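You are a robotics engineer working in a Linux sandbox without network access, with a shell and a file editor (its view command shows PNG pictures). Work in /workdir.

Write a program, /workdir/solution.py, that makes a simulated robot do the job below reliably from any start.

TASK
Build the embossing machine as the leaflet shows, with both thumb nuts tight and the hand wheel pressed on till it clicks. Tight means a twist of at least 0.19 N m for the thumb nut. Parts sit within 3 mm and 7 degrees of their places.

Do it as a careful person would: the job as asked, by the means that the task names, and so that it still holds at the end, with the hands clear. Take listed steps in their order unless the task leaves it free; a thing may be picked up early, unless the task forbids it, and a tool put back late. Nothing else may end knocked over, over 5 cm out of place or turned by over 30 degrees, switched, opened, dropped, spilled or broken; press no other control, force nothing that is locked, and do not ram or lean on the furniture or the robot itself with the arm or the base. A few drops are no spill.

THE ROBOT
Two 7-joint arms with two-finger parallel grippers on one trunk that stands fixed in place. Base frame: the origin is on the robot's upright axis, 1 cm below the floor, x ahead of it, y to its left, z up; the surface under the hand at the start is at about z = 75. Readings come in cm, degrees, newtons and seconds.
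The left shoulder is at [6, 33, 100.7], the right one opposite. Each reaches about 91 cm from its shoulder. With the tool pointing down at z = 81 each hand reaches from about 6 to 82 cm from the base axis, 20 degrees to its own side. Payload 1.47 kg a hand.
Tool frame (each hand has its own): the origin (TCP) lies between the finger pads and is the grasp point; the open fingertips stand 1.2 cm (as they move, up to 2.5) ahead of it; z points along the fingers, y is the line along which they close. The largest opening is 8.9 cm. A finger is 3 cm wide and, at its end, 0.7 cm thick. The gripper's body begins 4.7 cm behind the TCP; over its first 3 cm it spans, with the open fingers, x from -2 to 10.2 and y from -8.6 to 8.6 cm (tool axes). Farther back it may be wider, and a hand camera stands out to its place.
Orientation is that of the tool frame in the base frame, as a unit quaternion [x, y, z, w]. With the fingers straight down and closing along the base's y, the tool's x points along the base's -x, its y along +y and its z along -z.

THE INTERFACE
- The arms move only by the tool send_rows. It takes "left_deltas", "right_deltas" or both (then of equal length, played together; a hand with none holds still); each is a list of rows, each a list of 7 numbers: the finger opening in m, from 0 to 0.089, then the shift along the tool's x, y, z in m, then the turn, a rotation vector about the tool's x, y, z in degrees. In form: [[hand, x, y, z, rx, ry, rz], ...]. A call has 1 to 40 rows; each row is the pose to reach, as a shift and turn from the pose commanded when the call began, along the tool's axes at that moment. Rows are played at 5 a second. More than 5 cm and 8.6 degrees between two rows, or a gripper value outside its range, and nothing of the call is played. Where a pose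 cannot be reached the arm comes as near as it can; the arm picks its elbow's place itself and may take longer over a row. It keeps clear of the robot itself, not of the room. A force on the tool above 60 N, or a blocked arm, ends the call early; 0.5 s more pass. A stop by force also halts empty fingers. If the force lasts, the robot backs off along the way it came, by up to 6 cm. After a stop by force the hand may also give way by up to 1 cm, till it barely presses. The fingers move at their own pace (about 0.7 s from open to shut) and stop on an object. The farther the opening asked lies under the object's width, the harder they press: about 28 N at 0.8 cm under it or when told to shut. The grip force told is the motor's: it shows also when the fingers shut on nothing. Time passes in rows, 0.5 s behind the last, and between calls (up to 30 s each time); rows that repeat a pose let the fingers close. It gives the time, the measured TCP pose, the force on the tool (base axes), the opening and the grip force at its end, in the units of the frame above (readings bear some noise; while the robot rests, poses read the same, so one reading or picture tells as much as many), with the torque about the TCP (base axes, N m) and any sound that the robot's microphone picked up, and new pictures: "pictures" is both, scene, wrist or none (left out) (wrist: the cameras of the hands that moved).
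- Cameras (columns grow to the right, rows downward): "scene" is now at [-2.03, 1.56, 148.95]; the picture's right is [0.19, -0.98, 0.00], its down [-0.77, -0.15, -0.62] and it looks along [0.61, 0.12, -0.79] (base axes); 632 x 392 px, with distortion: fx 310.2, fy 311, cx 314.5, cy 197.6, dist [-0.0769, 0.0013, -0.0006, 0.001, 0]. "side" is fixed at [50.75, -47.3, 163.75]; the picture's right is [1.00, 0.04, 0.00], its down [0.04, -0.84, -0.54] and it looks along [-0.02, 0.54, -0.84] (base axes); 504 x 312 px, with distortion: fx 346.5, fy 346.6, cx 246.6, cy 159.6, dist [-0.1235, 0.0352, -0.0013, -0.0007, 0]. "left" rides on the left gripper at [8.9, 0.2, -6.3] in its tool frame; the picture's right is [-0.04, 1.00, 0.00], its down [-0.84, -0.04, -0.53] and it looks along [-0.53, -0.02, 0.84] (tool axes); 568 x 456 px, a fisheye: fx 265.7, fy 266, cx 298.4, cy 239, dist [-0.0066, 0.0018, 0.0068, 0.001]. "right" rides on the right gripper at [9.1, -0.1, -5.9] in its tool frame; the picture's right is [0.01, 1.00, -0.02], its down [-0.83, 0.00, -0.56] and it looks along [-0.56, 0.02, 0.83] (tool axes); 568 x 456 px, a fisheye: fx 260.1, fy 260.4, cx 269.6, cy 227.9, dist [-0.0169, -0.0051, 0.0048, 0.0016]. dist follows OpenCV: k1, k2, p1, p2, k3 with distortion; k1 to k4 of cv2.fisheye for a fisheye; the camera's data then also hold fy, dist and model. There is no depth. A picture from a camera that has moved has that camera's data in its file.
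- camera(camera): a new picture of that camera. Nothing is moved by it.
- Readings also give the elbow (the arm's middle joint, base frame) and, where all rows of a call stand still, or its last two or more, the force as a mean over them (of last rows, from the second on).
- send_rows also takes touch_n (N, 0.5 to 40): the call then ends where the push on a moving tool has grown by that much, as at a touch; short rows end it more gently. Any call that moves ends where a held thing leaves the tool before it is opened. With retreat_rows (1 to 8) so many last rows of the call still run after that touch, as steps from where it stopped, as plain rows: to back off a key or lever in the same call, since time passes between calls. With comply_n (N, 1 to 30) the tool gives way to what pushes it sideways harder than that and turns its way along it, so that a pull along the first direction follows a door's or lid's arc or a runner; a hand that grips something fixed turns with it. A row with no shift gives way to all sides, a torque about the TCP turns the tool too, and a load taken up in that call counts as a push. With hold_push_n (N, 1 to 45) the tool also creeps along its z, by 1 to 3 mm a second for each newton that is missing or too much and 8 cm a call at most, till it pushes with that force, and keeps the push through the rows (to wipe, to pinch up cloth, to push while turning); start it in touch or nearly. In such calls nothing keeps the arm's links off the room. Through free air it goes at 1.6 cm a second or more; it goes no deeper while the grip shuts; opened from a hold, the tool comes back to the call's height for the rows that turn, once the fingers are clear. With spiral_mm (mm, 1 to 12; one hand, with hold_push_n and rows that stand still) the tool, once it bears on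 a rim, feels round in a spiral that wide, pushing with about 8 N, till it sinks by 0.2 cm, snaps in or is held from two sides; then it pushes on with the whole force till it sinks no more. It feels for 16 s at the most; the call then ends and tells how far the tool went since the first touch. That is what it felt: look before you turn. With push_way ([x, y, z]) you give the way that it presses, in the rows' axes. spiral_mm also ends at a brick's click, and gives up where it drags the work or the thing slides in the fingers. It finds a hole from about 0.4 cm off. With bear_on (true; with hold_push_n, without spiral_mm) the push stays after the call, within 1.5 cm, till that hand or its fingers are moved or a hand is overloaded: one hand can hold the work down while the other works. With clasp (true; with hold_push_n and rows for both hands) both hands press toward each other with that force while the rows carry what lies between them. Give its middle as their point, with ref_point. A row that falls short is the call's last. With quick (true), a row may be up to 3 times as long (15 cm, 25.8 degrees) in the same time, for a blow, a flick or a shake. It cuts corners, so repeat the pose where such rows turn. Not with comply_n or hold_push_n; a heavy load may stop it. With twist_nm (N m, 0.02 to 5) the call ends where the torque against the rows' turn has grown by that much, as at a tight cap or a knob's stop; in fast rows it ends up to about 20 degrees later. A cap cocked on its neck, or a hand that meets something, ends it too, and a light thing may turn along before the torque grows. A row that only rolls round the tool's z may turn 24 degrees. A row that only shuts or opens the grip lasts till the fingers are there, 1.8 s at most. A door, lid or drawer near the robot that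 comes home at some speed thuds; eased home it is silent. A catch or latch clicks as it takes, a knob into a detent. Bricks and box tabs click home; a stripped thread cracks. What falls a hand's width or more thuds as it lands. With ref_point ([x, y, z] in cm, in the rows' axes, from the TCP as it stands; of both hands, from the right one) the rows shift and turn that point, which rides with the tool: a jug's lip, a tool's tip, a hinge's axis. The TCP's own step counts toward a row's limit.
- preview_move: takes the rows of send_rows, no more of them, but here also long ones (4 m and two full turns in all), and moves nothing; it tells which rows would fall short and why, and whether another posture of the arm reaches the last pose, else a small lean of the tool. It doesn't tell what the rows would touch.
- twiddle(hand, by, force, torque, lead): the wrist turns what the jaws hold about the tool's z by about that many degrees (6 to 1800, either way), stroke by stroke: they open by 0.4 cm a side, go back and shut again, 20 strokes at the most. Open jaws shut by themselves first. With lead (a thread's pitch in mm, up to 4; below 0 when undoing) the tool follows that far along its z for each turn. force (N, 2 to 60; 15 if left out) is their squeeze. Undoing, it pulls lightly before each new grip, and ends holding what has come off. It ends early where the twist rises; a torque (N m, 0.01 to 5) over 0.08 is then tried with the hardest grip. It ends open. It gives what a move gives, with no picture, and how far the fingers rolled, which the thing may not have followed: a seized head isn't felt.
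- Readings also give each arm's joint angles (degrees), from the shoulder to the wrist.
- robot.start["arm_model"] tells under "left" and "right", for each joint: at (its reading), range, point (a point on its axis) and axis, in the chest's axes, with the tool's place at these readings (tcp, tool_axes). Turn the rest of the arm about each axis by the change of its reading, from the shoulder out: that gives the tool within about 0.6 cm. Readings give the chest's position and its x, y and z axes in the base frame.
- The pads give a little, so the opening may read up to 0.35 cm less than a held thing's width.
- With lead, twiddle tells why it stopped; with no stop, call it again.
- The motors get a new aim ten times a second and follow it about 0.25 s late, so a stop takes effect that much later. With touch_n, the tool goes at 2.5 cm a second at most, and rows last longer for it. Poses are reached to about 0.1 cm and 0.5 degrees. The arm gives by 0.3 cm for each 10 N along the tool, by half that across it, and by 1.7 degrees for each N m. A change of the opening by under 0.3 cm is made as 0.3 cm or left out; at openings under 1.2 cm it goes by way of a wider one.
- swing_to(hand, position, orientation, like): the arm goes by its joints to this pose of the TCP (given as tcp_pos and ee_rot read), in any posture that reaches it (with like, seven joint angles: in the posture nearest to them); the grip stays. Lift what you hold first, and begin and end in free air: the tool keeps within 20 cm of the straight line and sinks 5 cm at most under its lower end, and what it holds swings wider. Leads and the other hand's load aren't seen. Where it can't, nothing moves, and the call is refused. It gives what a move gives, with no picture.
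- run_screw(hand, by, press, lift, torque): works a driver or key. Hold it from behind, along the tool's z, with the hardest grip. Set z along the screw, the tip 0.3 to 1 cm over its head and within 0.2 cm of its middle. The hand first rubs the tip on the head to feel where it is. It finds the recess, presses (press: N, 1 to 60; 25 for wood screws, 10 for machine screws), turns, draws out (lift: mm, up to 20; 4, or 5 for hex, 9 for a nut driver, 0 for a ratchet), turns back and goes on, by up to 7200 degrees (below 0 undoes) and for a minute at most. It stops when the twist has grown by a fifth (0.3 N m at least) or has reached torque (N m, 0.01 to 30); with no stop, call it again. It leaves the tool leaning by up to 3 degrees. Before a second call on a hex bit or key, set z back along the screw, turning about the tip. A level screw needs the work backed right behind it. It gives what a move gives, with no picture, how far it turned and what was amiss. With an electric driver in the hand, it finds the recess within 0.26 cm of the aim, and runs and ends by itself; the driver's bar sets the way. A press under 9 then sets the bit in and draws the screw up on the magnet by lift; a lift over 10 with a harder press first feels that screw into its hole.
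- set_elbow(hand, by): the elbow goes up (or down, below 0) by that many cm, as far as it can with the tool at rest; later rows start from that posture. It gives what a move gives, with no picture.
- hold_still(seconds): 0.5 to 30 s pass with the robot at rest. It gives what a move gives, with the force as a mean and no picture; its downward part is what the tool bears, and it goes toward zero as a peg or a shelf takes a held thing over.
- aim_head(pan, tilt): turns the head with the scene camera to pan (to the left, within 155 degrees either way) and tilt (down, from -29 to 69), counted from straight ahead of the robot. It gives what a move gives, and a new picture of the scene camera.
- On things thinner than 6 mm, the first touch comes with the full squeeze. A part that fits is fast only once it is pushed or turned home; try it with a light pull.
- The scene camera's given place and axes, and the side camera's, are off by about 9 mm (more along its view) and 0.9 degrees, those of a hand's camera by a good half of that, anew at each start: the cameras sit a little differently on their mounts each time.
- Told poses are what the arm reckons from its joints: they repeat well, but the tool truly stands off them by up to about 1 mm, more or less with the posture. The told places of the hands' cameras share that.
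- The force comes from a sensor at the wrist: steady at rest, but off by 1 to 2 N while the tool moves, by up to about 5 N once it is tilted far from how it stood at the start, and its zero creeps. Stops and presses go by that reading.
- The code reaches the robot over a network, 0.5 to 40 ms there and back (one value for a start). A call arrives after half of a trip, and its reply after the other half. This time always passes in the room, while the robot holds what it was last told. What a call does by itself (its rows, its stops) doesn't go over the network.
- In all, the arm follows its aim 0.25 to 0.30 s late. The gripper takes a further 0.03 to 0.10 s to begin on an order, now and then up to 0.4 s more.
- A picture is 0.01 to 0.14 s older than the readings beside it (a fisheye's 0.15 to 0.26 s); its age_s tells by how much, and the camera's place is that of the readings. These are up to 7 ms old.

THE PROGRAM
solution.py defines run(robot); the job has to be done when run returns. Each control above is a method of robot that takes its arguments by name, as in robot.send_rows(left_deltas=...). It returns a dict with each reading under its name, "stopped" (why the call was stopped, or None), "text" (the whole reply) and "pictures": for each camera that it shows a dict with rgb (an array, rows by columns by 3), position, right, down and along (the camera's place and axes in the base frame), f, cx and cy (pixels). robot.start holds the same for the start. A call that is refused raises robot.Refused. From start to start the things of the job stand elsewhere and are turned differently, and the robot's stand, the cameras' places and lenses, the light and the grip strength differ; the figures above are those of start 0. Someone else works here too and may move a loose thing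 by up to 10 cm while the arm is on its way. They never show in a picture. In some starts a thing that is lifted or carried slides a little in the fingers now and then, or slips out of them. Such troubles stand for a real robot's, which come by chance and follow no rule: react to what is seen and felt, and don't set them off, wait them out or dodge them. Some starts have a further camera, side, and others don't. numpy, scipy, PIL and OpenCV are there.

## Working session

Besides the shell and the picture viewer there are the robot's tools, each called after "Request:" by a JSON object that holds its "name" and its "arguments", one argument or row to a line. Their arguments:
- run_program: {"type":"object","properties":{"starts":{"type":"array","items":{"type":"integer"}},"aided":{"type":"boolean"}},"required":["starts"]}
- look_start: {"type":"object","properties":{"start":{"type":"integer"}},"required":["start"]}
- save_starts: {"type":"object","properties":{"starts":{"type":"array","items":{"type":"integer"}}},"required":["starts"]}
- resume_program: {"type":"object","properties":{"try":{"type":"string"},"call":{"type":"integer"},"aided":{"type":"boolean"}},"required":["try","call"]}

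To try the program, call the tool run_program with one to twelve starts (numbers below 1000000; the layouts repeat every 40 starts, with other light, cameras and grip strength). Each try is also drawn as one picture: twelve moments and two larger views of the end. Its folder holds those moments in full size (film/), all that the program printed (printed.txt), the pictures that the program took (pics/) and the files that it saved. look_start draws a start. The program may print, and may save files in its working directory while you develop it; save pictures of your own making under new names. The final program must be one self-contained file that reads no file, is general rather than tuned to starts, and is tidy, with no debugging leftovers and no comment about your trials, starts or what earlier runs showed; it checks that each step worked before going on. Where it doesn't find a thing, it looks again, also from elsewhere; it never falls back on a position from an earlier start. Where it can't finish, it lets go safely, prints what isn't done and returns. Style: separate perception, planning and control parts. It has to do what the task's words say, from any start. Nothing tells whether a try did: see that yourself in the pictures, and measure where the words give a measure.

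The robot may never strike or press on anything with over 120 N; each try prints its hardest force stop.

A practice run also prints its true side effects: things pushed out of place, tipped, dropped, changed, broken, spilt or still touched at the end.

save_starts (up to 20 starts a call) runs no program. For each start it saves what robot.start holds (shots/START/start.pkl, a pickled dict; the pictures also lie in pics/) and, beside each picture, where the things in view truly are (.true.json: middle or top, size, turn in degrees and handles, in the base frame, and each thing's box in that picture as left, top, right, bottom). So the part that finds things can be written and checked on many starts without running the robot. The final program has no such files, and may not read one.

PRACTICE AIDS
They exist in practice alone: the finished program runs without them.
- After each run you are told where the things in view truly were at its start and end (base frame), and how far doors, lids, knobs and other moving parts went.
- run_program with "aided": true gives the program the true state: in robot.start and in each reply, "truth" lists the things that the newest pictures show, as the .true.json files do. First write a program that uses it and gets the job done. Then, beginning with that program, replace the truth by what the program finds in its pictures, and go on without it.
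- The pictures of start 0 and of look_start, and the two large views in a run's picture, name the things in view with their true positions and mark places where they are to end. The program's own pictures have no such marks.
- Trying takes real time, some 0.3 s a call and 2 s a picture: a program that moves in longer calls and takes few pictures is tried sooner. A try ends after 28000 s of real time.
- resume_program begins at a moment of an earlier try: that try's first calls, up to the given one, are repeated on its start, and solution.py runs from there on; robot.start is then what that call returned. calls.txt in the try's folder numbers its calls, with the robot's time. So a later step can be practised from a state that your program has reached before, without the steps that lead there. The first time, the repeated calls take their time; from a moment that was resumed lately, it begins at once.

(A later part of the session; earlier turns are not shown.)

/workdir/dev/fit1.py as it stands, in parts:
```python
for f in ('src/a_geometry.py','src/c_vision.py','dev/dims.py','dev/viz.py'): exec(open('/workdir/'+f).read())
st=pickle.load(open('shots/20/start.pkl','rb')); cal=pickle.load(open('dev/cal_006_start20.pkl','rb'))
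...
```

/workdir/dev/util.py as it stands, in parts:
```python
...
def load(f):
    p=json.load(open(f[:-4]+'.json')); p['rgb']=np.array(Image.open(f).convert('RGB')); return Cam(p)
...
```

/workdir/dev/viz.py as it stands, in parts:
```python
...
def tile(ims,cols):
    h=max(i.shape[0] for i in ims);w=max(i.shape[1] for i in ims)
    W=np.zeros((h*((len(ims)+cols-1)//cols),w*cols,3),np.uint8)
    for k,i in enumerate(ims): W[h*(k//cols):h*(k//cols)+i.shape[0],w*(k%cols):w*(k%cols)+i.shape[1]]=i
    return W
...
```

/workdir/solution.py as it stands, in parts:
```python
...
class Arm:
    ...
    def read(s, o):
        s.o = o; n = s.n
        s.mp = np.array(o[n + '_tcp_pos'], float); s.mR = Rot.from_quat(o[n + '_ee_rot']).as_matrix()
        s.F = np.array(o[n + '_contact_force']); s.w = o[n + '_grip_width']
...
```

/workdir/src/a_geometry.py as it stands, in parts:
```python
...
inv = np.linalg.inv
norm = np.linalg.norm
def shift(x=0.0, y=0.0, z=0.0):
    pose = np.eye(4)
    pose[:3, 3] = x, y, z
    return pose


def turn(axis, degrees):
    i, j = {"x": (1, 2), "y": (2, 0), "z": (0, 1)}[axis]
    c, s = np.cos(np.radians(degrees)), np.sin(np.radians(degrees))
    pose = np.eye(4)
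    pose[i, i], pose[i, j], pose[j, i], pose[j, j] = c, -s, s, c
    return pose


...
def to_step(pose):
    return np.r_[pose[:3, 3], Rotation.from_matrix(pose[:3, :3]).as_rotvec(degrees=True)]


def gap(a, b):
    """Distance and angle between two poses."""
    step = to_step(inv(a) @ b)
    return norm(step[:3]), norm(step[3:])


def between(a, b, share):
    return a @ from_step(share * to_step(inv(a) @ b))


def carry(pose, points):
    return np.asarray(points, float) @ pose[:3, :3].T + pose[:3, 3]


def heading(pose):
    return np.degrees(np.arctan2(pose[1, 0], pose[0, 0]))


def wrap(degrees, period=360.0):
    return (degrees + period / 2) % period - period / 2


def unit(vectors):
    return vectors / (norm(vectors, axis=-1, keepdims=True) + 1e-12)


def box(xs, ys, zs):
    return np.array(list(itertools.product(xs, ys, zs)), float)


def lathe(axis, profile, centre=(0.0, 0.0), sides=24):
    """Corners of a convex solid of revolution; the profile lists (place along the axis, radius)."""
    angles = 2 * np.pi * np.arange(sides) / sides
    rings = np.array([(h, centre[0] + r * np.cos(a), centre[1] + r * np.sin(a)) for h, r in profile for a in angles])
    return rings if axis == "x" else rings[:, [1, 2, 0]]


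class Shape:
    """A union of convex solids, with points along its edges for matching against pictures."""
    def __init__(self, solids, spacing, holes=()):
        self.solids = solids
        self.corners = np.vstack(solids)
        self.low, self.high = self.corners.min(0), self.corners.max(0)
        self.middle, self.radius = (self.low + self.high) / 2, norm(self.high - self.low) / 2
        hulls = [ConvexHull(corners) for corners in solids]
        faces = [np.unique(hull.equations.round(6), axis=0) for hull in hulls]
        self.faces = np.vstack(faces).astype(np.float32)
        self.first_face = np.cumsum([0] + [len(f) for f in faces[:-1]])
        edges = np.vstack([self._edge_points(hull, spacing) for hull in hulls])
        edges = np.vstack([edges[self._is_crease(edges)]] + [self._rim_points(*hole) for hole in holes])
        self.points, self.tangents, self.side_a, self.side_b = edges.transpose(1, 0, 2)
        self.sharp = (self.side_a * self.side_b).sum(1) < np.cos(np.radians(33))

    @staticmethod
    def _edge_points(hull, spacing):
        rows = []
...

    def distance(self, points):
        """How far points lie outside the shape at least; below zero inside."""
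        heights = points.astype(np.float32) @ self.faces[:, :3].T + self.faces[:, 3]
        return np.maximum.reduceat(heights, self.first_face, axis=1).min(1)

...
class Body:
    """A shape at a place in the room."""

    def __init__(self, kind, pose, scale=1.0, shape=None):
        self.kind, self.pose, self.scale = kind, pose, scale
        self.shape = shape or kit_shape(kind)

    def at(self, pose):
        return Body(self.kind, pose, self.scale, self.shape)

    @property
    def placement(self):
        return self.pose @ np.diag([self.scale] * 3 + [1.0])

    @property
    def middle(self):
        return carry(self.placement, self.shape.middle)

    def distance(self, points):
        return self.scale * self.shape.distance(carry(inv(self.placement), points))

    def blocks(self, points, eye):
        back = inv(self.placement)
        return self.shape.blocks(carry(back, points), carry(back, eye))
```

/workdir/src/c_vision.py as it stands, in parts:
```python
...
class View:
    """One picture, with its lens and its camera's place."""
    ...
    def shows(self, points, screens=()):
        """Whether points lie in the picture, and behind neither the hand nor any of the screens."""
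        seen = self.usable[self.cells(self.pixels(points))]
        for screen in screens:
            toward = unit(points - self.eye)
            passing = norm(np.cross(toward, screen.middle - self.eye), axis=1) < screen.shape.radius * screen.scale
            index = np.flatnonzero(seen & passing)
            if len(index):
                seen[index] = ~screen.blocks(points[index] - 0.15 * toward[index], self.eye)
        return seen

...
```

View /workdir/dev/m.png

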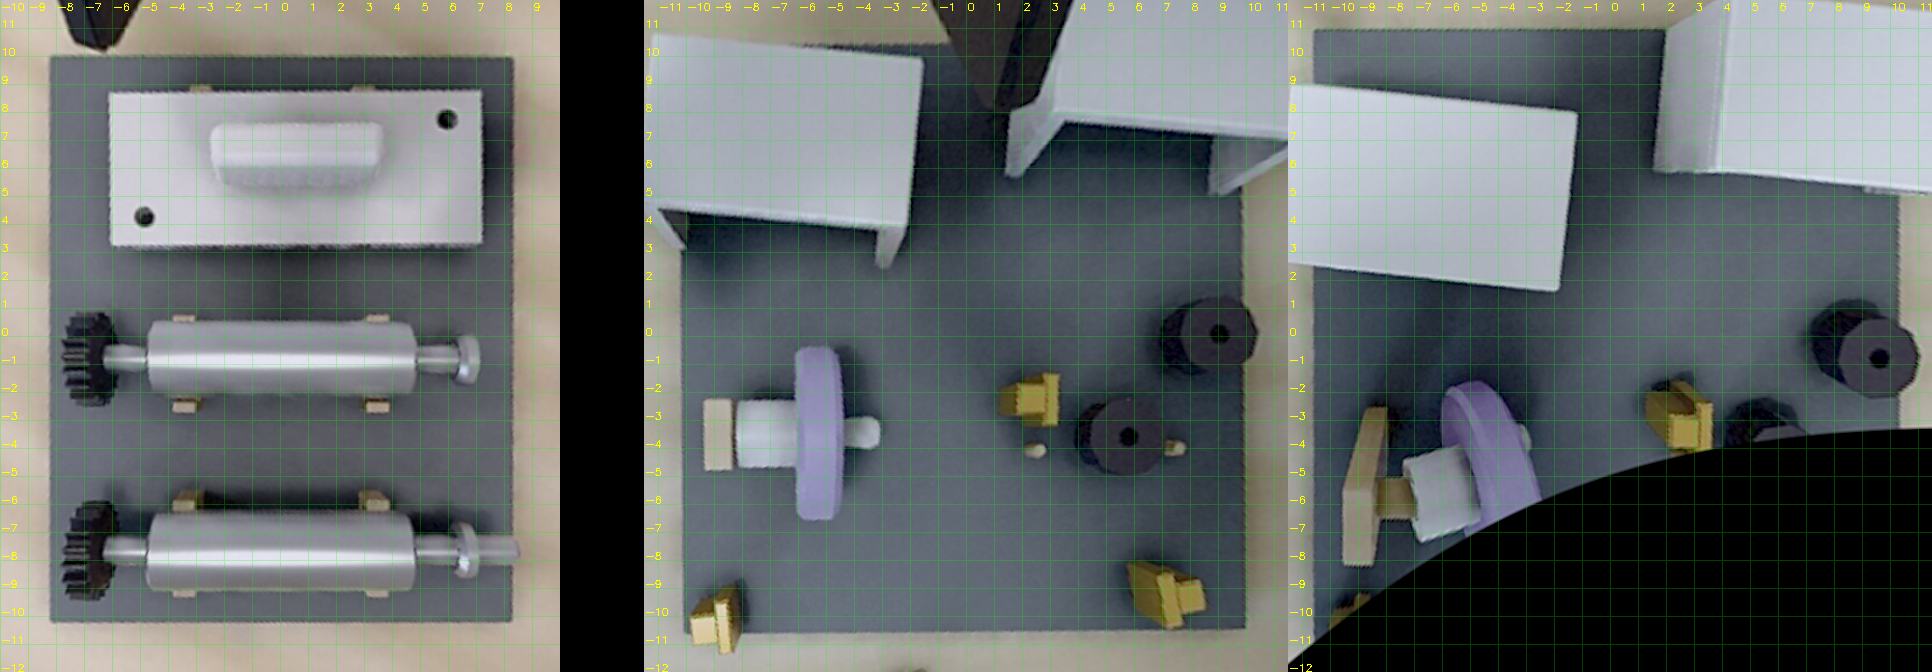

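```bash
cd /workdir; cat > src/b_shapes.py <<'E'
# The kit's measures at scale 1. The scale itself is measured in the pictures.
DECK, UPRIGHT_IN, UPRIGHT_OUT, SLOT_FOOT, UPRIGHT_TOP, STUD_TOP = 1.8, 5.0, 5.8, 4.1, 10.07, 11.8
STUD = np.array([5.4, 1.7])
POCKET_Y = 5.4
BOARD = 0.6
JOURNAL, BLOCK_HEIGHT, BRIDGE_PLATE, NUT_HEIGHT = 1.0, 1.95, 0.55, 1.5
LONG_SHAFT_END, SHORT_SHAFT_END, HUB_END = 8.2, 6.75, -2.25


def frame_solids():
    solids = [box((-7.14, 7.14), (-8.62, 8.62), (0.3, DECK))]
    prong = ((0.55, SLOT_FOOT), (2.6, SLOT_FOOT), (2.6, UPRIGHT_TOP), (0.75, UPRIGHT_TOP), (0.55, UPRIGHT_TOP - 0.35))
    for a in (-1, 1):
        upright, rim = (a * UPRIGHT_IN, a * UPRIGHT_OUT), (DECK, DECK + 0.5)
        solids.append(box(upright, (-2.6, 2.6), (DECK, SLOT_FOOT)))
        solids.append(lathe("z", ((UPRIGHT_TOP, 0.3), (STUD_TOP - 0.2, 0.3), (STUD_TOP, 0.12)), a * STUD, 12))
        for b in (-1, 1):
            solids.append(np.array([(x, b * y, z) for x in upright for y, z in prong]))
            solids.append(box((b * 4.08, b * 4.38), a * POCKET_Y + np.array([-2.58, 2.58]), rim))
            solids.append(box((-4.38, 4.38), a * POCKET_Y + b * np.array([2.58, 2.88]), rim))
    return solids


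def roller_solids(shaft_end):
    pieces = ((-4.39, 4.39, 1.3, 32), (-6.75, shaft_end, 0.5, 16), (-6.62, -5.92, 1.6, 20), (6.04, 6.62, 0.7, 20))
    return [lathe("x", ((a, radius), (b, radius)), sides=sides) for a, b, radius, sides in pieces]


def wheel_solids():
    return [lathe("x", ((HUB_END, 1.0), (-0.5, 1.0))),
            lathe("x", ((-0.5, 2.4), (-0.3, 2.6), (0.5, 2.6), (0.7, 2.4)), sides=36),
            lathe("x", ((0.7, 0.47), (2.23, 0.47)), (0.0, -1.82), 12)]


def roller_board_solids():
    cradles = [box((x - 0.4, x + 0.4), (y - 1.7, y + 1.7), (BOARD, 2.3)) for x in (-3.4, 3.4) for y in (-7.55, -0.9)]
    rails = [box((x - 0.4, x + 0.4), (3.4, 9.0), (BOARD, 1.4)) for x in (-3.0, 3.0)]
    return [box((-9.0, 9.0), (-11.0, 11.0), (0.05, BOARD))] + cradles + rails


def fittings_board_solids():
    pegs = [lathe("z", ((BOARD, 0.24), (1.4, 0.24)), (x, -4.0), 12) for x in (2.5, 7.5)]
    return [box((-10.5, 10.5), (-11.0, 11.0), (0.05, BOARD)), box((-8.6, -7.85), (-4.5, -2.5), (BOARD, 5.2))] + pegs


@lru_cache(None)
def kit_shape(kind):
    if kind == "bridge":
        solids = [box((-6.6, 6.6), (-2.7, 2.7), (0, BRIDGE_PLATE)), box((-2.73, 2.73), (-0.62, 0.62), (BRIDGE_PLATE, 2.38))]
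        return Shape(solids, 0.25, [(np.r_[a * STUD, BRIDGE_PLATE], 0.35) for a in (-1, 1)])
    if kind == "nut":
        return Shape([lathe("z", ((0, 1.35), (NUT_HEIGHT, 1.35)), sides=10)], 0.15, [(np.r_[0, 0, NUT_HEIGHT], 0.33)])
    solids, spacing = {
        "frame": (frame_solids(), 0.3),
        "long roller": (roller_solids(LONG_SHAFT_END), 0.25),
        "short roller": (roller_solids(SHORT_SHAFT_END), 0.25),
        "block": ([box((-0.675, -0.18), (-0.89, 0.89), (0.05, 1.9)), box((-0.18, 0.675), (-0.48, 0.48), (0.05, 1.9))], 0.1),
        "platform": ([box((-3.99, 3.99), (-2.48, 2.48), (3.62, 3.97))]
                     + [box((a * 3.49, a * 3.99), (-2.48, 2.48), (0.05, 3.62)) for a in (-1, 1)], 0.25),
        "wheel": (wheel_solids(), 0.25),
        "roller board": (roller_board_solids(), 0.5),
        "fittings board": (fittings_board_solids(), 0.5),
        "leaflet": ([np.vstack([box((-21, 21), (-9.65, 9.65), (0,)), box((-21, 21), (0,), (26.5,))])], 1.0),
    }[kind]
    return Shape(solids, spacing)


def finger_tip(opening):
    """How far the fingertips stand ahead of the TCP; they swing on links 5.5 cm long."""
    return np.sqrt(5.5 ** 2 - (opening / 2 - 0.9) ** 2) - 3.0


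@lru_cache(None)
def pads_shape(opening):
    tip = finger_tip(opening)
    solids = []
    for side in (-1, 1):
        solids.append(box((-1.5, 1.5), side * (opening / 2 + np.array([0.0, 0.77])), (tip - 3.72, tip)))
        solids.append(box((-0.87, 0.87), side * (opening / 2 + np.array([0.3, 1.38])), (tip - 3.72, tip - 1.05)))
    return Shape(solids, 0.12)


@lru_cache(None)
def hand_shape(opening):
    """Fingers, links, housing, wrist, camera and bracket, in the tool's axes."""
    tip = finger_tip(opening)
    solids = [np.vstack([box((-2.2, 2.2), (-5.0, 5.0), (-4.7,)), box((-3.7, 3.7), (-4.4, 4.4), (-15.0,))]),
              lathe("z", ((-15.0, 4.5), (-30.0, 5.5)), sides=8),
              carry(shift(9.65, 0, -7.3) @ turn("y", -33), box((-1.35, 1.35), (-1.4, 1.4), (-1.35, 1.35))),
              np.vstack([box((8.6,), (-0.6, 0.6), (-9.2, -8.0)), box((3.0,), (-0.6, 0.6), (-12.9, -11.5))])]
    for side in (-1, 1):
        def outward(*offsets):
            return side * (opening / 2 + np.array(offsets))
        solids.append(box((-1.52, 1.52), outward(0.0, 0.75), (tip - 4.0, tip)))
        solids.append(box((-0.9, 0.9), outward(0.3, 1.38), (tip - 4.0, tip - 1.05)))
        solids.append(np.vstack([box((-1.55, 1.55), outward(0.45, 1.5), (tip - 3.8,)),
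                                 box((-1.55, 1.55), (side * 1.4, side * 2.6), (-7.3,))]))
        solids.append(np.vstack([box((-0.8, 0.8), outward(0.6, 1.4), (tip - 3.8,)),
                                 box((-0.8, 0.8), outward(1.0, 4.6), (tip - 6.4, tip - 7.6))]))
    return Shape(solids, 0.5)


E
python3 - <<'E'
s=open('src/a_geometry.py').read()
s=s.replace("""        self.sharp = (self.side_a * self.side_b).sum(1) < np.cos(np.radians(33))
""","""        self.sharp = (self.side_a * self.side_b).sum(1) < np.cos(np.radians(33))
        surface = np.vstack([self.corners, self.points])
        self.probes = surface[np.unique(np.floor(surface / 0.45), axis=0, return_index=True)[1]]
""")
s=s.replace("""    def distance(self, points):
        return self.scale""","""    @property
    def radius(self):
        return self.scale * self.shape.radius

    @property
    def probes(self):
        return carry(self.placement, self.shape.probes)

    def distance(self, points):
        return self.scale""")
open('src/a_geometry.py','w').write(s)
s=open('src/c_vision.py').read()
s=s.replace("screen.shape.radius * screen.scale","screen.radius")
open('src/c_vision.py','w').write(s)
E
cat > src/e_reach.py <<'E'
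# =====================================================================================================
# Planning: what the arms can reach, and by which way
# =====================================================================================================

TOOL_DOWN = turn("y", 180)
WIDE_OPEN = 8.9


class Reach:
    """The kinematics of one arm. The third joint, which swivels the elbow, is chosen; the others follow."""

    SWIVELS = (0, 20, -20, 40, -40, 60, -60)
    SOLVED = [0, 1, 3, 4, 5, 6]

    def __init__(self, model, chest):
        self.home = np.array(model["at"])
        self.limits = np.array(model["range"])
        self.points = carry(chest, model["point"])
        self.axes = unit(np.array(model["axis"]) @ chest[:3, :3].T)
        tool = shift(*model["tcp"])
        tool[:3, :3] = Rotation.from_matrix(np.array(model["tool_axes"]).T).as_matrix()
        self.tool = chest @ tool
        self.shoulder, elbow, wrist = self.points[[0, 3, 5]]
        self.length = norm(elbow - self.shoulder) + norm(wrist - elbow)
        wrist = carry(inv(self.tool), wrist)
        self.wrist_aside, self.wrist_behind = np.hypot(*wrist[:2]), -wrist[2]

    def slack(self, pose):
        """How much shorter than the stretched arm the way from shoulder to wrist is."""
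        shoulder = (self.shoulder - pose[..., :3, 3])[..., None, :] @ pose[..., :3, :3]
        x, y, z = np.moveaxis(shoulder[..., 0, :], -1, 0)
        return self.length - np.hypot(np.hypot(x, y) - self.wrist_aside, z + self.wrist_behind)

    def bearing(self, point):
        return np.degrees(np.arctan2(point[1] - self.shoulder[1], point[0] - self.shoulder[0]))

    def _chain(self, joints):
        """Tool poses and Jacobians for rows of joint angles."""
        count = len(joints)
        total, origins, axes = np.tile(np.eye(4), (count, 1, 1)), [], []
        for point, axis, angle in zip(self.points, self.axes, np.radians(joints).T):
            origins.append(total[:, :3, :3] @ point + total[:, :3, 3])
            axes.append(total[:, :3, :3] @ axis)
            link = np.tile(np.eye(4), (count, 1, 1))
            link[:, :3, :3] = Rotation.from_rotvec(angle[:, None] * axis).as_matrix()
            link[:, :3, 3] = point - link[:, :3, :3] @ point
            total = total @ link
        total, origins, axes = total @ self.tool, np.stack(origins, 1), np.stack(axes, 1)
        return total, np.concatenate([np.cross(axes, total[:, None, :3, 3] - origins), 20 * axes], 2).swapaxes(1, 2)

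    def poses(self, joints):
        return self._chain(np.atleast_2d(joints))[0]

    def solve(self, targets, seeds):
        """Joint angles near the seeds for the target poses, and whether each was reached."""
        joints = np.array(seeds, float)
        for _ in range(25):
            poses, jacobians = self._chain(joints)
            off = Rotation.from_matrix(targets[..., :3, :3] @ poses[:, :3, :3].swapaxes(1, 2)).as_rotvec()
            miss = np.hstack([targets[..., :3, 3] - poses[:, :3, 3], 20 * off])
            reached = norm(miss, axis=1) < 0.05
            if reached.all():
                break
            slope = jacobians[:, :, self.SOLVED]
            step = np.linalg.solve(slope.swapaxes(1, 2) @ slope + 0.3 * np.eye(6), slope.swapaxes(1, 2) @ miss[..., None])
            step = np.degrees(step[..., 0])
            joints[:, self.SOLVED] += step / np.maximum(1, abs(step).max(1, keepdims=True) / 25)
        return joints, reached

    def strain(self, joints):
        """How awkward postures are; infinite near a joint's limit."""
        room = np.minimum(joints - self.limits[:, 0], self.limits[:, 1] - joints).min(1)
        cost = (abs(joints[:, 2]) / 40 + (np.maximum(0, 30 - room) / 14) ** 2
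                + (np.maximum(0, 25 - joints[:, 5]) / 12) ** 2 + (np.maximum(0, 55 - joints[:, 3]) / 15) ** 2)
        return np.where((room > 9) & (joints[:, 3] > 33) & (joints[:, 5] > 5), cost, np.inf)

    def posture(self, poses):
        """The least awkward joint angles at the first pose from which the arm can go on through the others."""
        bearing = self.bearing(carry(poses[0], (0, 0, -self.wrist_behind)))
        seeds = np.array([(bearing * self.axes[0, 2] - 0.7 * s, 40, s, 85, 0, 70, 0) for s in self.SWIVELS])
        seeds[:, 6] = [heading(inv(pose) @ poses[0]) * np.sign(self.axes[6] @ self.tool[:3, 2])
                       for pose in self.poses(seeds)]
        first, reached = self.solve(poses[0], seeds)
        joints = first = wrap(first)
        cost = np.where(reached, self.strain(first), np.inf)
        for pose in poses[1:]:
            if np.isfinite(cost).any():
                joints, reached = self.solve(pose, joints)
                cost = np.maximum(cost, np.where(reached, self.strain(joints), np.inf))
        return first[cost.argmin()], cost.min()

    def raised(self, pose, height):
        """The pose lifted, and drawn toward the shoulder as far as reaching it then needs."""
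        pose = shift(z=height) @ pose
        inward = unit(np.r_[(self.shoulder - pose[:3, 3])[:2], 0])
        for _ in range(30):
            if self.slack(pose) < 2.0:
                pose = shift(*inward) @ pose
        return pose


def hand_at(pose, opening):
    return Body("hand", pose, shape=hand_shape(round(opening, 1)))


def clearance(movers, obstacles, floor=-np.inf, enough=3.0):
    """The least distance of the movers from the obstacles and the floor, up to what is enough."""
    least = enough
    for mover in movers:
        probes = mover.probes
        least = min(least, probes[:, 2].min() - floor)
        for obstacle in obstacles:
            close = probes[norm(probes - obstacle.middle, axis=1) < obstacle.radius + max(least, 0) + 3]
            distances = obstacle.distance(close) if len(close) else np.array([np.inf])
            if distances.min() < max(least, 0) + 3:
                least = min(least, distances.min(), mover.distance(obstacle.probes).min())
    return least


def plan_way(reach, start, start_joints, goal, goal_joints, room):
    """Tool poses from the start to the goal, as low as room(pose), the clearance at a pose, allows."""
    best, ends = None, (min(room(start), 3.0), min(room(goal), 3.0))
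    lowest = min(start[2, 3], goal[2, 3])
    for level in lowest + np.array([0, 4, 8, 12, 16, 20, 25]):
        stops = [(start, start_joints), (goal, goal_joints)]
        for pose, joints in list(stops):
            if level > pose[2, 3] + 1:
                above = reach.raised(pose, level - pose[2, 3])
                stops.insert(-1, (above, reach.solve(above, [joints])[0][0]))
        way = []
        for (a, a_joints), (b, b_joints) in zip(stops, stops[1:]):
            shares = np.linspace(0, 1, int(max(abs(b_joints - a_joints).max() / 6, gap(a, b)[0] / 2)) + 2)
            poses = reach.poses(a_joints + shares[:, None] * (b_joints - a_joints))
            way += [pose @ between(inv(poses[0]) @ a, inv(poses[-1]) @ b, share)
                    for pose, share in zip(poses[1:], shares[1:])]
        spare = min(room(pose) - min(2.9, *(0.7 * end + 0.15 * gap(pose, place)[0] - 0.05
                                            for end, place in zip(ends, (start, goal)))) for pose in way)
        if best is None or spare > best[0]:
            best = spare, way
        if spare >= 0:
            break
    return best[1]


def plan_view(reach, joints, target, room, distance, earlier=(), slant=15.0):
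    """A tool pose, with its posture, from which the hand's camera sees the target.

    The line of sight is to be about so long and so slanted, and unlike those from the earlier eyes.
    """
    bearing, options = reach.bearing(target), []
    for spin, lean, aside, farther in itertools.product(range(30, 331, 30), (-15, 0, 15, 30, 45), (5, 18, 32), (0, 3, 7)):
        axes = turn("z", bearing) @ turn("y", -lean) @ turn("z", spin) @ TOOL_DOWN
        sight = (axes @ turn("y", -aside))[:3, 2]
        pose = shift(*(target - (distance + farther) * sight)) @ axes @ shift(-9.0, 0, 6.1)
        alike = max([sight @ unit(target - eye) for eye in earlier], default=0.0)
        cost = (abs(np.degrees(np.arccos(-sight[2])) - slant) / 10 + abs(lean) / 25 + farther / 3 + abs(aside - 22) / 25
                + abs(spin - 180 - joints[6]) / 150 + max(0.0, 40 - np.degrees(np.arccos(min(alike, 1.0)))) / 8)
        if reach.slack(pose) > 1.0:
            options.append((cost, pose))
    for _, pose in sorted(options, key=lambda option: option[0]):
        if room(pose) > 2.0:
            posture, strain = reach.posture([pose])
            if strain < 3:
                return pose, posture
    return None


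E
cat > src/g_arm.py <<'E'
# =====================================================================================================
# Control: the arms
# =====================================================================================================

class Trouble(Exception):
    """A step did not go as it should."""


class Link:
    """The robot's controls, keeping the latest readings."""

    def __init__(self, robot):
        self.robot, self.reply = robot, robot.start

    def call(self, control, **arguments):
        try:
            reply = getattr(self.robot, control)(**arguments)
        except self.robot.Refused as refusal:
            raise Trouble(f"{control} was refused: {refusal}") from refusal
        if "left_tcp_pos" in reply:
            self.reply = reply
        return reply


class Arm:
    """One arm with its gripper and camera."""

    def __init__(self, link, side):
        self.link, self.side = link, side
        chest = shift(*link.reply["chest position"])
        chest[:3, :3] = np.array(link.reply["chest axes"]).T
        self.reach = Reach(link.robot.start["arm_model"][side], chest)
        self.grip = min(self.opening, WIDE_OPEN)
        self.mount_error = np.eye(4)
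        self.load = None

    def reading(self, name):
        return np.array(self.link.reply[f"{self.side}_{name}"], float)

    @property
    def pose(self):
        pose = shift(*self.reading("tcp_pos"))
        pose[:3, :3] = Rotation.from_quat(self.reading("ee_rot")).as_matrix()
        return pose

    @property
    def joints(self):
        return self.reading("joint angles")

    @property
    def opening(self):
        return float(self.reading("grip_width"))

    @property
    def force(self):
        return self.reading("mean force" if f"{self.side}_mean force" in self.link.reply else "contact_force")

    def rows(self, poses):
        steps = [to_step(inv(self.pose) @ pose) for pose in poses]
        return [[min(self.grip / 100, 0.089), *(step[:3] / 100).tolist(), *step[3:].tolist()] for step in steps]

    def send(self, poses, **options):
        return self.link.call("send_rows", **{f"{self.side}_deltas": self.rows(poses)}, **options)

    def follow(self, way, pace=3.0, spin=8.0, rest=0, **options):
        """Moves through the poses, at most so many cm and degrees a row, and rests for some rows."""
        poses = [self.pose]
        for goal in way:
            start, (distance, angle) = poses[-1], gap(poses[-1], goal)
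            count = int(max(distance / pace, angle / spin)) + 1
            poses += [between(start, goal, (k + 1) / count) for k in range(count)]
        poses = poses[1:] + poses[-1:] * rest
        for first in range(0, len(poses), 40):
            distance, angle = gap(self.pose, poses[first])
            if distance > 4.9 or angle > max(spin, 8.0) + 0.5:
                break
            if self.send(poses[first:first + 40], **options)["stopped"]:
                break
        return self.link.reply

    def move(self, pose, **options):
        return self.follow([pose], **options)

    def set_grip(self, opening):
        self.grip = float(np.clip(opening, 0.0, WIDE_OPEN))
        return self.send([self.pose] * 2)

    def swing(self, pose, posture):
        return self.link.call("swing_to", hand=self.side, position=pose[:3, 3].tolist(), like=posture.tolist(),
                              orientation=Rotation.from_matrix(pose[:3, :3]).as_quat().tolist())

    def travel(self, pose, posture, room):
        """Goes through free air to the pose, and arrives in about that posture."""
        reply = self.follow(plan_way(self.reach, self.pose, self.joints, pose, posture, room), rest=1)
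        distance, angle = gap(self.pose, pose)
        if not reply["stopped"] and (distance > 0.5 or angle > 2 or abs(self.joints - posture)[[2, 6]].max() > 15):
            reply = self.swing(pose, posture)
        distance, angle = gap(self.pose, pose)
        if reply["stopped"] or distance > 1 or angle > 4:
            raise Trouble(f"the {self.side} arm did not arrive: {reply['stopped'] or 'it fell short'}")

    def view_of(self, picture):
        return View(picture, self.pose, self.opening, self.mount_error)

    def look(self):
        return self.view_of(self.link.call("camera", camera=self.side)["pictures"][self.side])


E
cat > dev/log.py <<'E'
import pickle as _pk, time as _time
np.set_printoptions(precision=2, suppress=True, linewidth=200)
_VIEWS = []
_init = View.__init__
def _logged(self, picture, tool=None, opening=None, mount_error=None):
    _init(self, picture, tool, opening, mount_error)
    p = dict(picture); p['rgb'] = cv2.imencode('.png', np.asarray(picture['rgb'], np.uint8))[1]
    self.number = len(_VIEWS); _VIEWS.append(0)
    with open('views.pkl', 'ab') as f: _pk.dump(dict(picture=p, tool=tool, opening=opening, err=mount_error, tag=_TAG[0], truth=_TRUTH[0]), f)
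View.__init__ = _logged
_TAG = ['']; _TRUTH = [None]; _N = [0]
_call = Link.call
def _lc(self, control, **a):
    _N[0] += 1
    try: r = _call(self, control, **a)
    except Trouble as e:
        with open('log.txt', 'a') as f: f.write(f'#{_N[0]} {e}\n')
        raise
    if r.get('truth'): _TRUTH[0] = r['truth']
    side = a.get('hand') or a.get('camera') or ('left' if 'left_deltas' in a else 'right')
    if control == 'camera': _TAG[0] = side
    with open('log.txt', 'a') as f:
        o = {k: (round(v, 2) if isinstance(v, float) else v) for k, v in a.items() if not k.endswith('deltas') and k not in ('position', 'orientation', 'like', 'hand')}
        f.write(f"#{_N[0]} t={r.get('time')} {control} {side} n={len(a.get(side + '_deltas', []))} {o} ")
        if side + '_tcp_pos' in r and control != 'camera':
            f.write(f"p={r[side + '_tcp_pos']} F={r.get(side + '_mean force', r[side + '_contact_force'])} M={r[side + '_ft_torque']} w={r[side + '_grip_width']}/{r[side + '_grip_force']} q={[round(q) for q in r[side + '_joint angles']]}")
        if control == 'camera': f.write(f'view {len(_VIEWS)}')
        extra = [l for l in r['text'].split('\n') if not l.startswith(('left_', 'right_', 'chest', 'head pan', 'time', 'left joints', 'right joints', 'pictures'))]
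        f.write(f" {extra if extra else ''}\n")
    return r
Link.call = _lc
def note(*a):
    with open('log.txt', 'a') as f: print('>>', *a, file=f)
E
cat > dev/ex2.py <<'E'
def run(robot):
    link = Link(robot); arms = {s: Arm(link, s) for s in ('left', 'right')}
    T = list(robot.start['truth'])
    z = min(t['foot_top_z'][0] for t in T)
    for a in arms.values(): _TAG[0] = a.side; a.view_of(robot.start['pictures'][a.side])
    obstacles = []
    def room(pose): return clearance([hand_at(pose, 8.9)], obstacles, z + 13)
    def park(a):
        p = np.array([32, 42 * np.sign(a.reach.shoulder[1]), 104])
        pose = shift(*p) @ turn('z', a.reach.bearing(p) + 180 + np.clip(a.joints[6], -120, 120)) @ TOOL_DOWN
        q, c = a.reach.posture([pose]); note('park', q, c); a.travel(pose, q, room)
    for a in arms.values(): park(a)
    for pan in (np.clip(robot.start['head pan, tilt'][0], -15, 15),):
        r = link.call('aim_head', pan=float(pan), tilt=47.); _TAG[0] = 'scene'; View(r['pictures']['scene']); T += r['truth']
    T = {t['name']: t for t in T}; print(list(T))
    c = lambda n: np.array(T[n]['centre'][:2] + [z])
    F = c('embosser frame') if 'embosser frame' in T else (c('short roller') + c('hand wheel')) / 2 + [4, 0, 0]
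    B = {'left': c('short roller') + [1.5, 0, 0], 'right': c('fittings board') if 'fittings board' in T else c('hand wheel') + [3.5, -5.5, 0]}
    obstacles += [Body('x', shift(*F), shape=Shape([box((-8, 8), (-8, 8), (0, 13))], 1.)), Body('leaflet', shift(max(F[0] + 23, 84), F[1], z) @ turn('z', -90))]
    def room(pose): return clearance([hand_at(pose, 8.9)], obstacles, z + 6)
    for a in arms.values():
        for target, dist, slant, grips in ((F + [0, 0, 4], 22, 30, (8.9, 4, 8.9)), (B[a.side], 24, 18, (8.9, 8.9, 8.9))):
            eyes = []
            for g in grips:
                t0 = _time.process_time()
                pose, q = plan_view(a.reach, a.joints, target, room, dist, eyes, slant)
                a.grip = g; t1 = _time.process_time()
                try: a.travel(pose, q, room)
                except Trouble as e: print(e)
                note('plan', q, 'fk', to_step(inv(a.pose) @ a.reach.poses(a.joints)[0]), 'miss', to_step(inv(pose) @ a.pose), round(t1 - t0, 2), round(_time.process_time() - t1, 2))
                eyes.append(a.look().eye)
        park(a)
E
cat src/a_*.py src/b_*.py src/c_*.py src/e_*.py src/g_*.py dev/log.py dev/ex2.py > solution.py; python3 - <<'E'
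import pickle,time
exec(open('solution.py').read())
st=pickle.load(open('shots/20/start.pkl','rb'))
class R: start=st
l=Link(R)
for s in ('left','right'):
    a=Arm(l,s); r=a.reach; print(r.length,r.wrist_aside,r.wrist_behind,to_step(inv(a.pose)@r.poses(a.joints)[0]))
    for yaw in (17,90,180,-60):
        t=time.time(); P=shift(56.5,-1.2,83.8)@turn('z',yaw)@TOOL_DOWN; print(r.posture([P]),r.slack(P),time.time()-t)
E
```

```text
64.88110852382192 7.600235741316317 24.676233843040492 [  34.95   38.77  -13.88   -1.65 -164.78   -4.27]
(array([ 177.95,  -68.14,    0.  , -138.17,  171.13,    6.21,   10.22]), np.float64(inf)) 10.93463338656123 0.007973432540893555
(array([-162.77, -140.17,    0.  ,   -3.22,  165.11,   65.72,   69.02]), np.float64(inf)) 10.934633386561224 0.006903648376464844
(array([-162.77, -140.18,    0.  ,   -3.2 ,  165.11,   65.73,  159.01]), np.float64(inf)) 10.934633386561224 0.007894515991210938
(array([-162.76, -140.2 ,    0.  ,   -3.17,  165.11,   65.74,  -80.98]), np.float64(inf)) 10.934633386561224 0.007479190826416016
64.88128614438978 7.6076091470994625 24.684948512503894 [  26.99   45.41  -17.44  -32.53 -111.55   15.76]
(array([ -78.48,  -63.81,    0.  , -118.39,  -58.35, -170.84, -136.03]), np.float64(inf)) 12.227258300992112 0.00757908821105957
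(array([ -71.94,  -72.02,    0.  ,  -97.99,  -59.93, -177.53,  143.24]), np.float64(inf)) 12.227258300992112 0.007449626922607422
(array([ -78.86,  -63.31,    0.  , -119.57,  -58.47, -170.37,   61.38]), np.float64(inf)) 12.227258300992105 0.007403135299682617
(array([ -99.98,  -38.94,    0.  , -172.91,  129.36,   11.62,  134.44]), np.float64(inf)) 12.227258300992105 0.0075032711029052734
```

Request:
{"name": "run_program", "arguments": {
  "starts": [1,15],
  "aided": true
}}

```text
start 1: the program crashed; ended at 16 s after 4 calls; force stops 1, the hardest at 60 N; side effects: none; picture: runs/009_start1/film.png
truly, at the start (base frame, cm): long roller middle [62.3, 38.9, 76.5], turned -1.0 degrees; short roller middle [68.4, 39.5, 76.5], turned -1.0 degrees; top bridge middle [77.5, 30.9, 75.9], turned 67.0 degrees; bearing block middle [66.1, -6.3, 75.5], turned -49.0 degrees; bearing block middle [67.0, -12.9, 75.5], turned 29.0 degrees; bearing block middle [65.7, -16.2, 75.5], turned 151.0 degrees; bearing block middle [68.6, -20.0, 75.5], turned -23.0 degrees; feed platform middle [81.3, -9.9, 76.4], turned 70.0 degrees; feed platform middle [77.9, -19.2, 76.4], turned -26.0 degrees; thumb nut middle [70.1, -16.8, 75.3], turned -66.0 degrees; thumb nut middle [84.3, -16.4, 75.3], turned -97.0 degrees; hand wheel middle [72.0, -10.1, 77.6], turned 91.0 degrees; roller board middle [69.4, 39.2, 75.1], turned -91.0 degrees; embosser frame middle [71.1, 9.0, 79.5], turned -118.0 degrees
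truly, at the end (base frame, cm): long roller middle [62.3, 38.9, 76.5], turned -1.0 degrees; short roller middle [68.4, 39.5, 76.5], turned -1.0 degrees; top bridge middle [77.5, 30.9, 75.9], turned 67.0 degrees; bearing block middle [66.1, -6.3, 75.5], turned -49.0 degrees; bearing block middle [67.0, -12.9, 75.5], turned 29.0 degrees; bearing block middle [65.7, -16.2, 75.5], turned 151.0 degrees; bearing block middle [68.6, -20.0, 75.5], turned -23.0 degrees; feed platform middle [81.3, -9.9, 76.4], turned 70.0 degrees; feed platform middle [77.9, -19.2, 76.4], turned -26.0 degrees; thumb nut middle [70.1, -16.8, 75.3], turned -66.0 degrees; thumb nut middle [84.3, -16.4, 75.3], turned -97.0 degrees; hand wheel middle [72.0, -10.1, 77.6], turned 91.0 degrees
Traceback (most recent call last):
  File "solution.py", line 819, in run
    for a in arms.values(): park(a)
                            ~~~~^^^
  File "solution.py", line 818, in park
    q, c = a.reach.posture([pose]); note('park', q, c); a.travel(pose, q, room)
                                                        ~~~~~~~~^^^^^^^^^^^^^^^
  File "solution.py", line 766, in travel
    raise Trouble(f"the {self.side} arm did not arrive: {reply['stopped'] or 'it fell short'}")
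<run_path>.Trouble: the right arm did not arrive: stopped in row 22 (right hand): the force on the tool passed its limit at 60 N (the readings are from after the stop); the commanded pose is now the measured one

start 15: the program crashed; ended at 31 s after 6 calls; force stops 0; side effects: none; picture: runs/009_start15/film.png
truly, at the start (base frame, cm): long roller middle [71.1, 8.0, 77.3], turned -39.0 degrees; short roller middle [76.3, 4.8, 77.3], turned -39.0 degrees; top bridge middle [82.7, -1.8, 77.3], turned 44.0 degrees; bearing block middle [54.6, -44.6, 76.3], turned -105.0 degrees; bearing block middle [57.8, -37.7, 75.7], turned 101.0 degrees; bearing block middle [74.5, -53.7, 75.7], turned -20.0 degrees; bearing block middle [62.2, -54.8, 76.3], turned -56.0 degrees; feed platform middle [69.3, -48.3, 77.2], turned -58.0 degrees; feed platform middle [68.6, -59.3, 77.2], turned 73.0 degrees; thumb nut middle [57.8, -54.5, 76.1], turned 21.0 degrees; thumb nut middle [54.6, -58.4, 76.1], turned 79.0 degrees; hand wheel middle [61.4, -46.0, 78.5], turned 76.0 degrees; fittings board middle [63.3, -51.9, 77.2], turned -104.0 degrees; embosser frame middle [69.8, -20.5, 80.4], turned -52.0 degrees; roller board middle [77.0, 3.9, 75.9], turned -129.0 degrees
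truly, at the end (base frame, cm): long roller middle [71.1, 8.0, 77.3], turned -39.0 degrees; short roller middle [76.3, 4.8, 77.3], turned -39.0 degrees; top bridge middle [82.7, -1.8, 77.3], turned 44.0 degrees; bearing block middle [54.6, -44.6, 76.3], turned -105.0 degrees; bearing block middle [57.8, -37.7, 75.7], turned 101.0 degrees; bearing block middle [74.5, -53.7, 75.7], turned -20.0 degrees; bearing block middle [62.2, -54.8, 76.3], turned -56.0 degrees; feed platform middle [69.3, -48.3, 77.2], turned -58.0 degrees; feed platform middle [68.6, -59.3, 77.2], turned 73.0 degrees; thumb nut middle [57.8, -54.5, 76.1], turned 21.0 degrees; thumb nut middle [54.6, -58.4, 76.1], turned 79.0 degrees; hand wheel middle [61.4, -46.0, 78.5], turned 76.0 degrees; fittings board middle [63.3, -51.9, 77.2], turned -104.0 degrees
['long roller', 'short roller', 'top bridge', 'bearing block', 'feed platform', 'thumb nut', 'hand wheel', 'fittings board', 'embosser frame', 'roller board']
Traceback (most recent call last):
  File "solution.py", line 833, in run
    pose, q = plan_view(a.reach, a.joints, target, room, dist, eyes, slant)
    ^^^^^^^
TypeError: cannot unpack non-iterable NoneType object
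```

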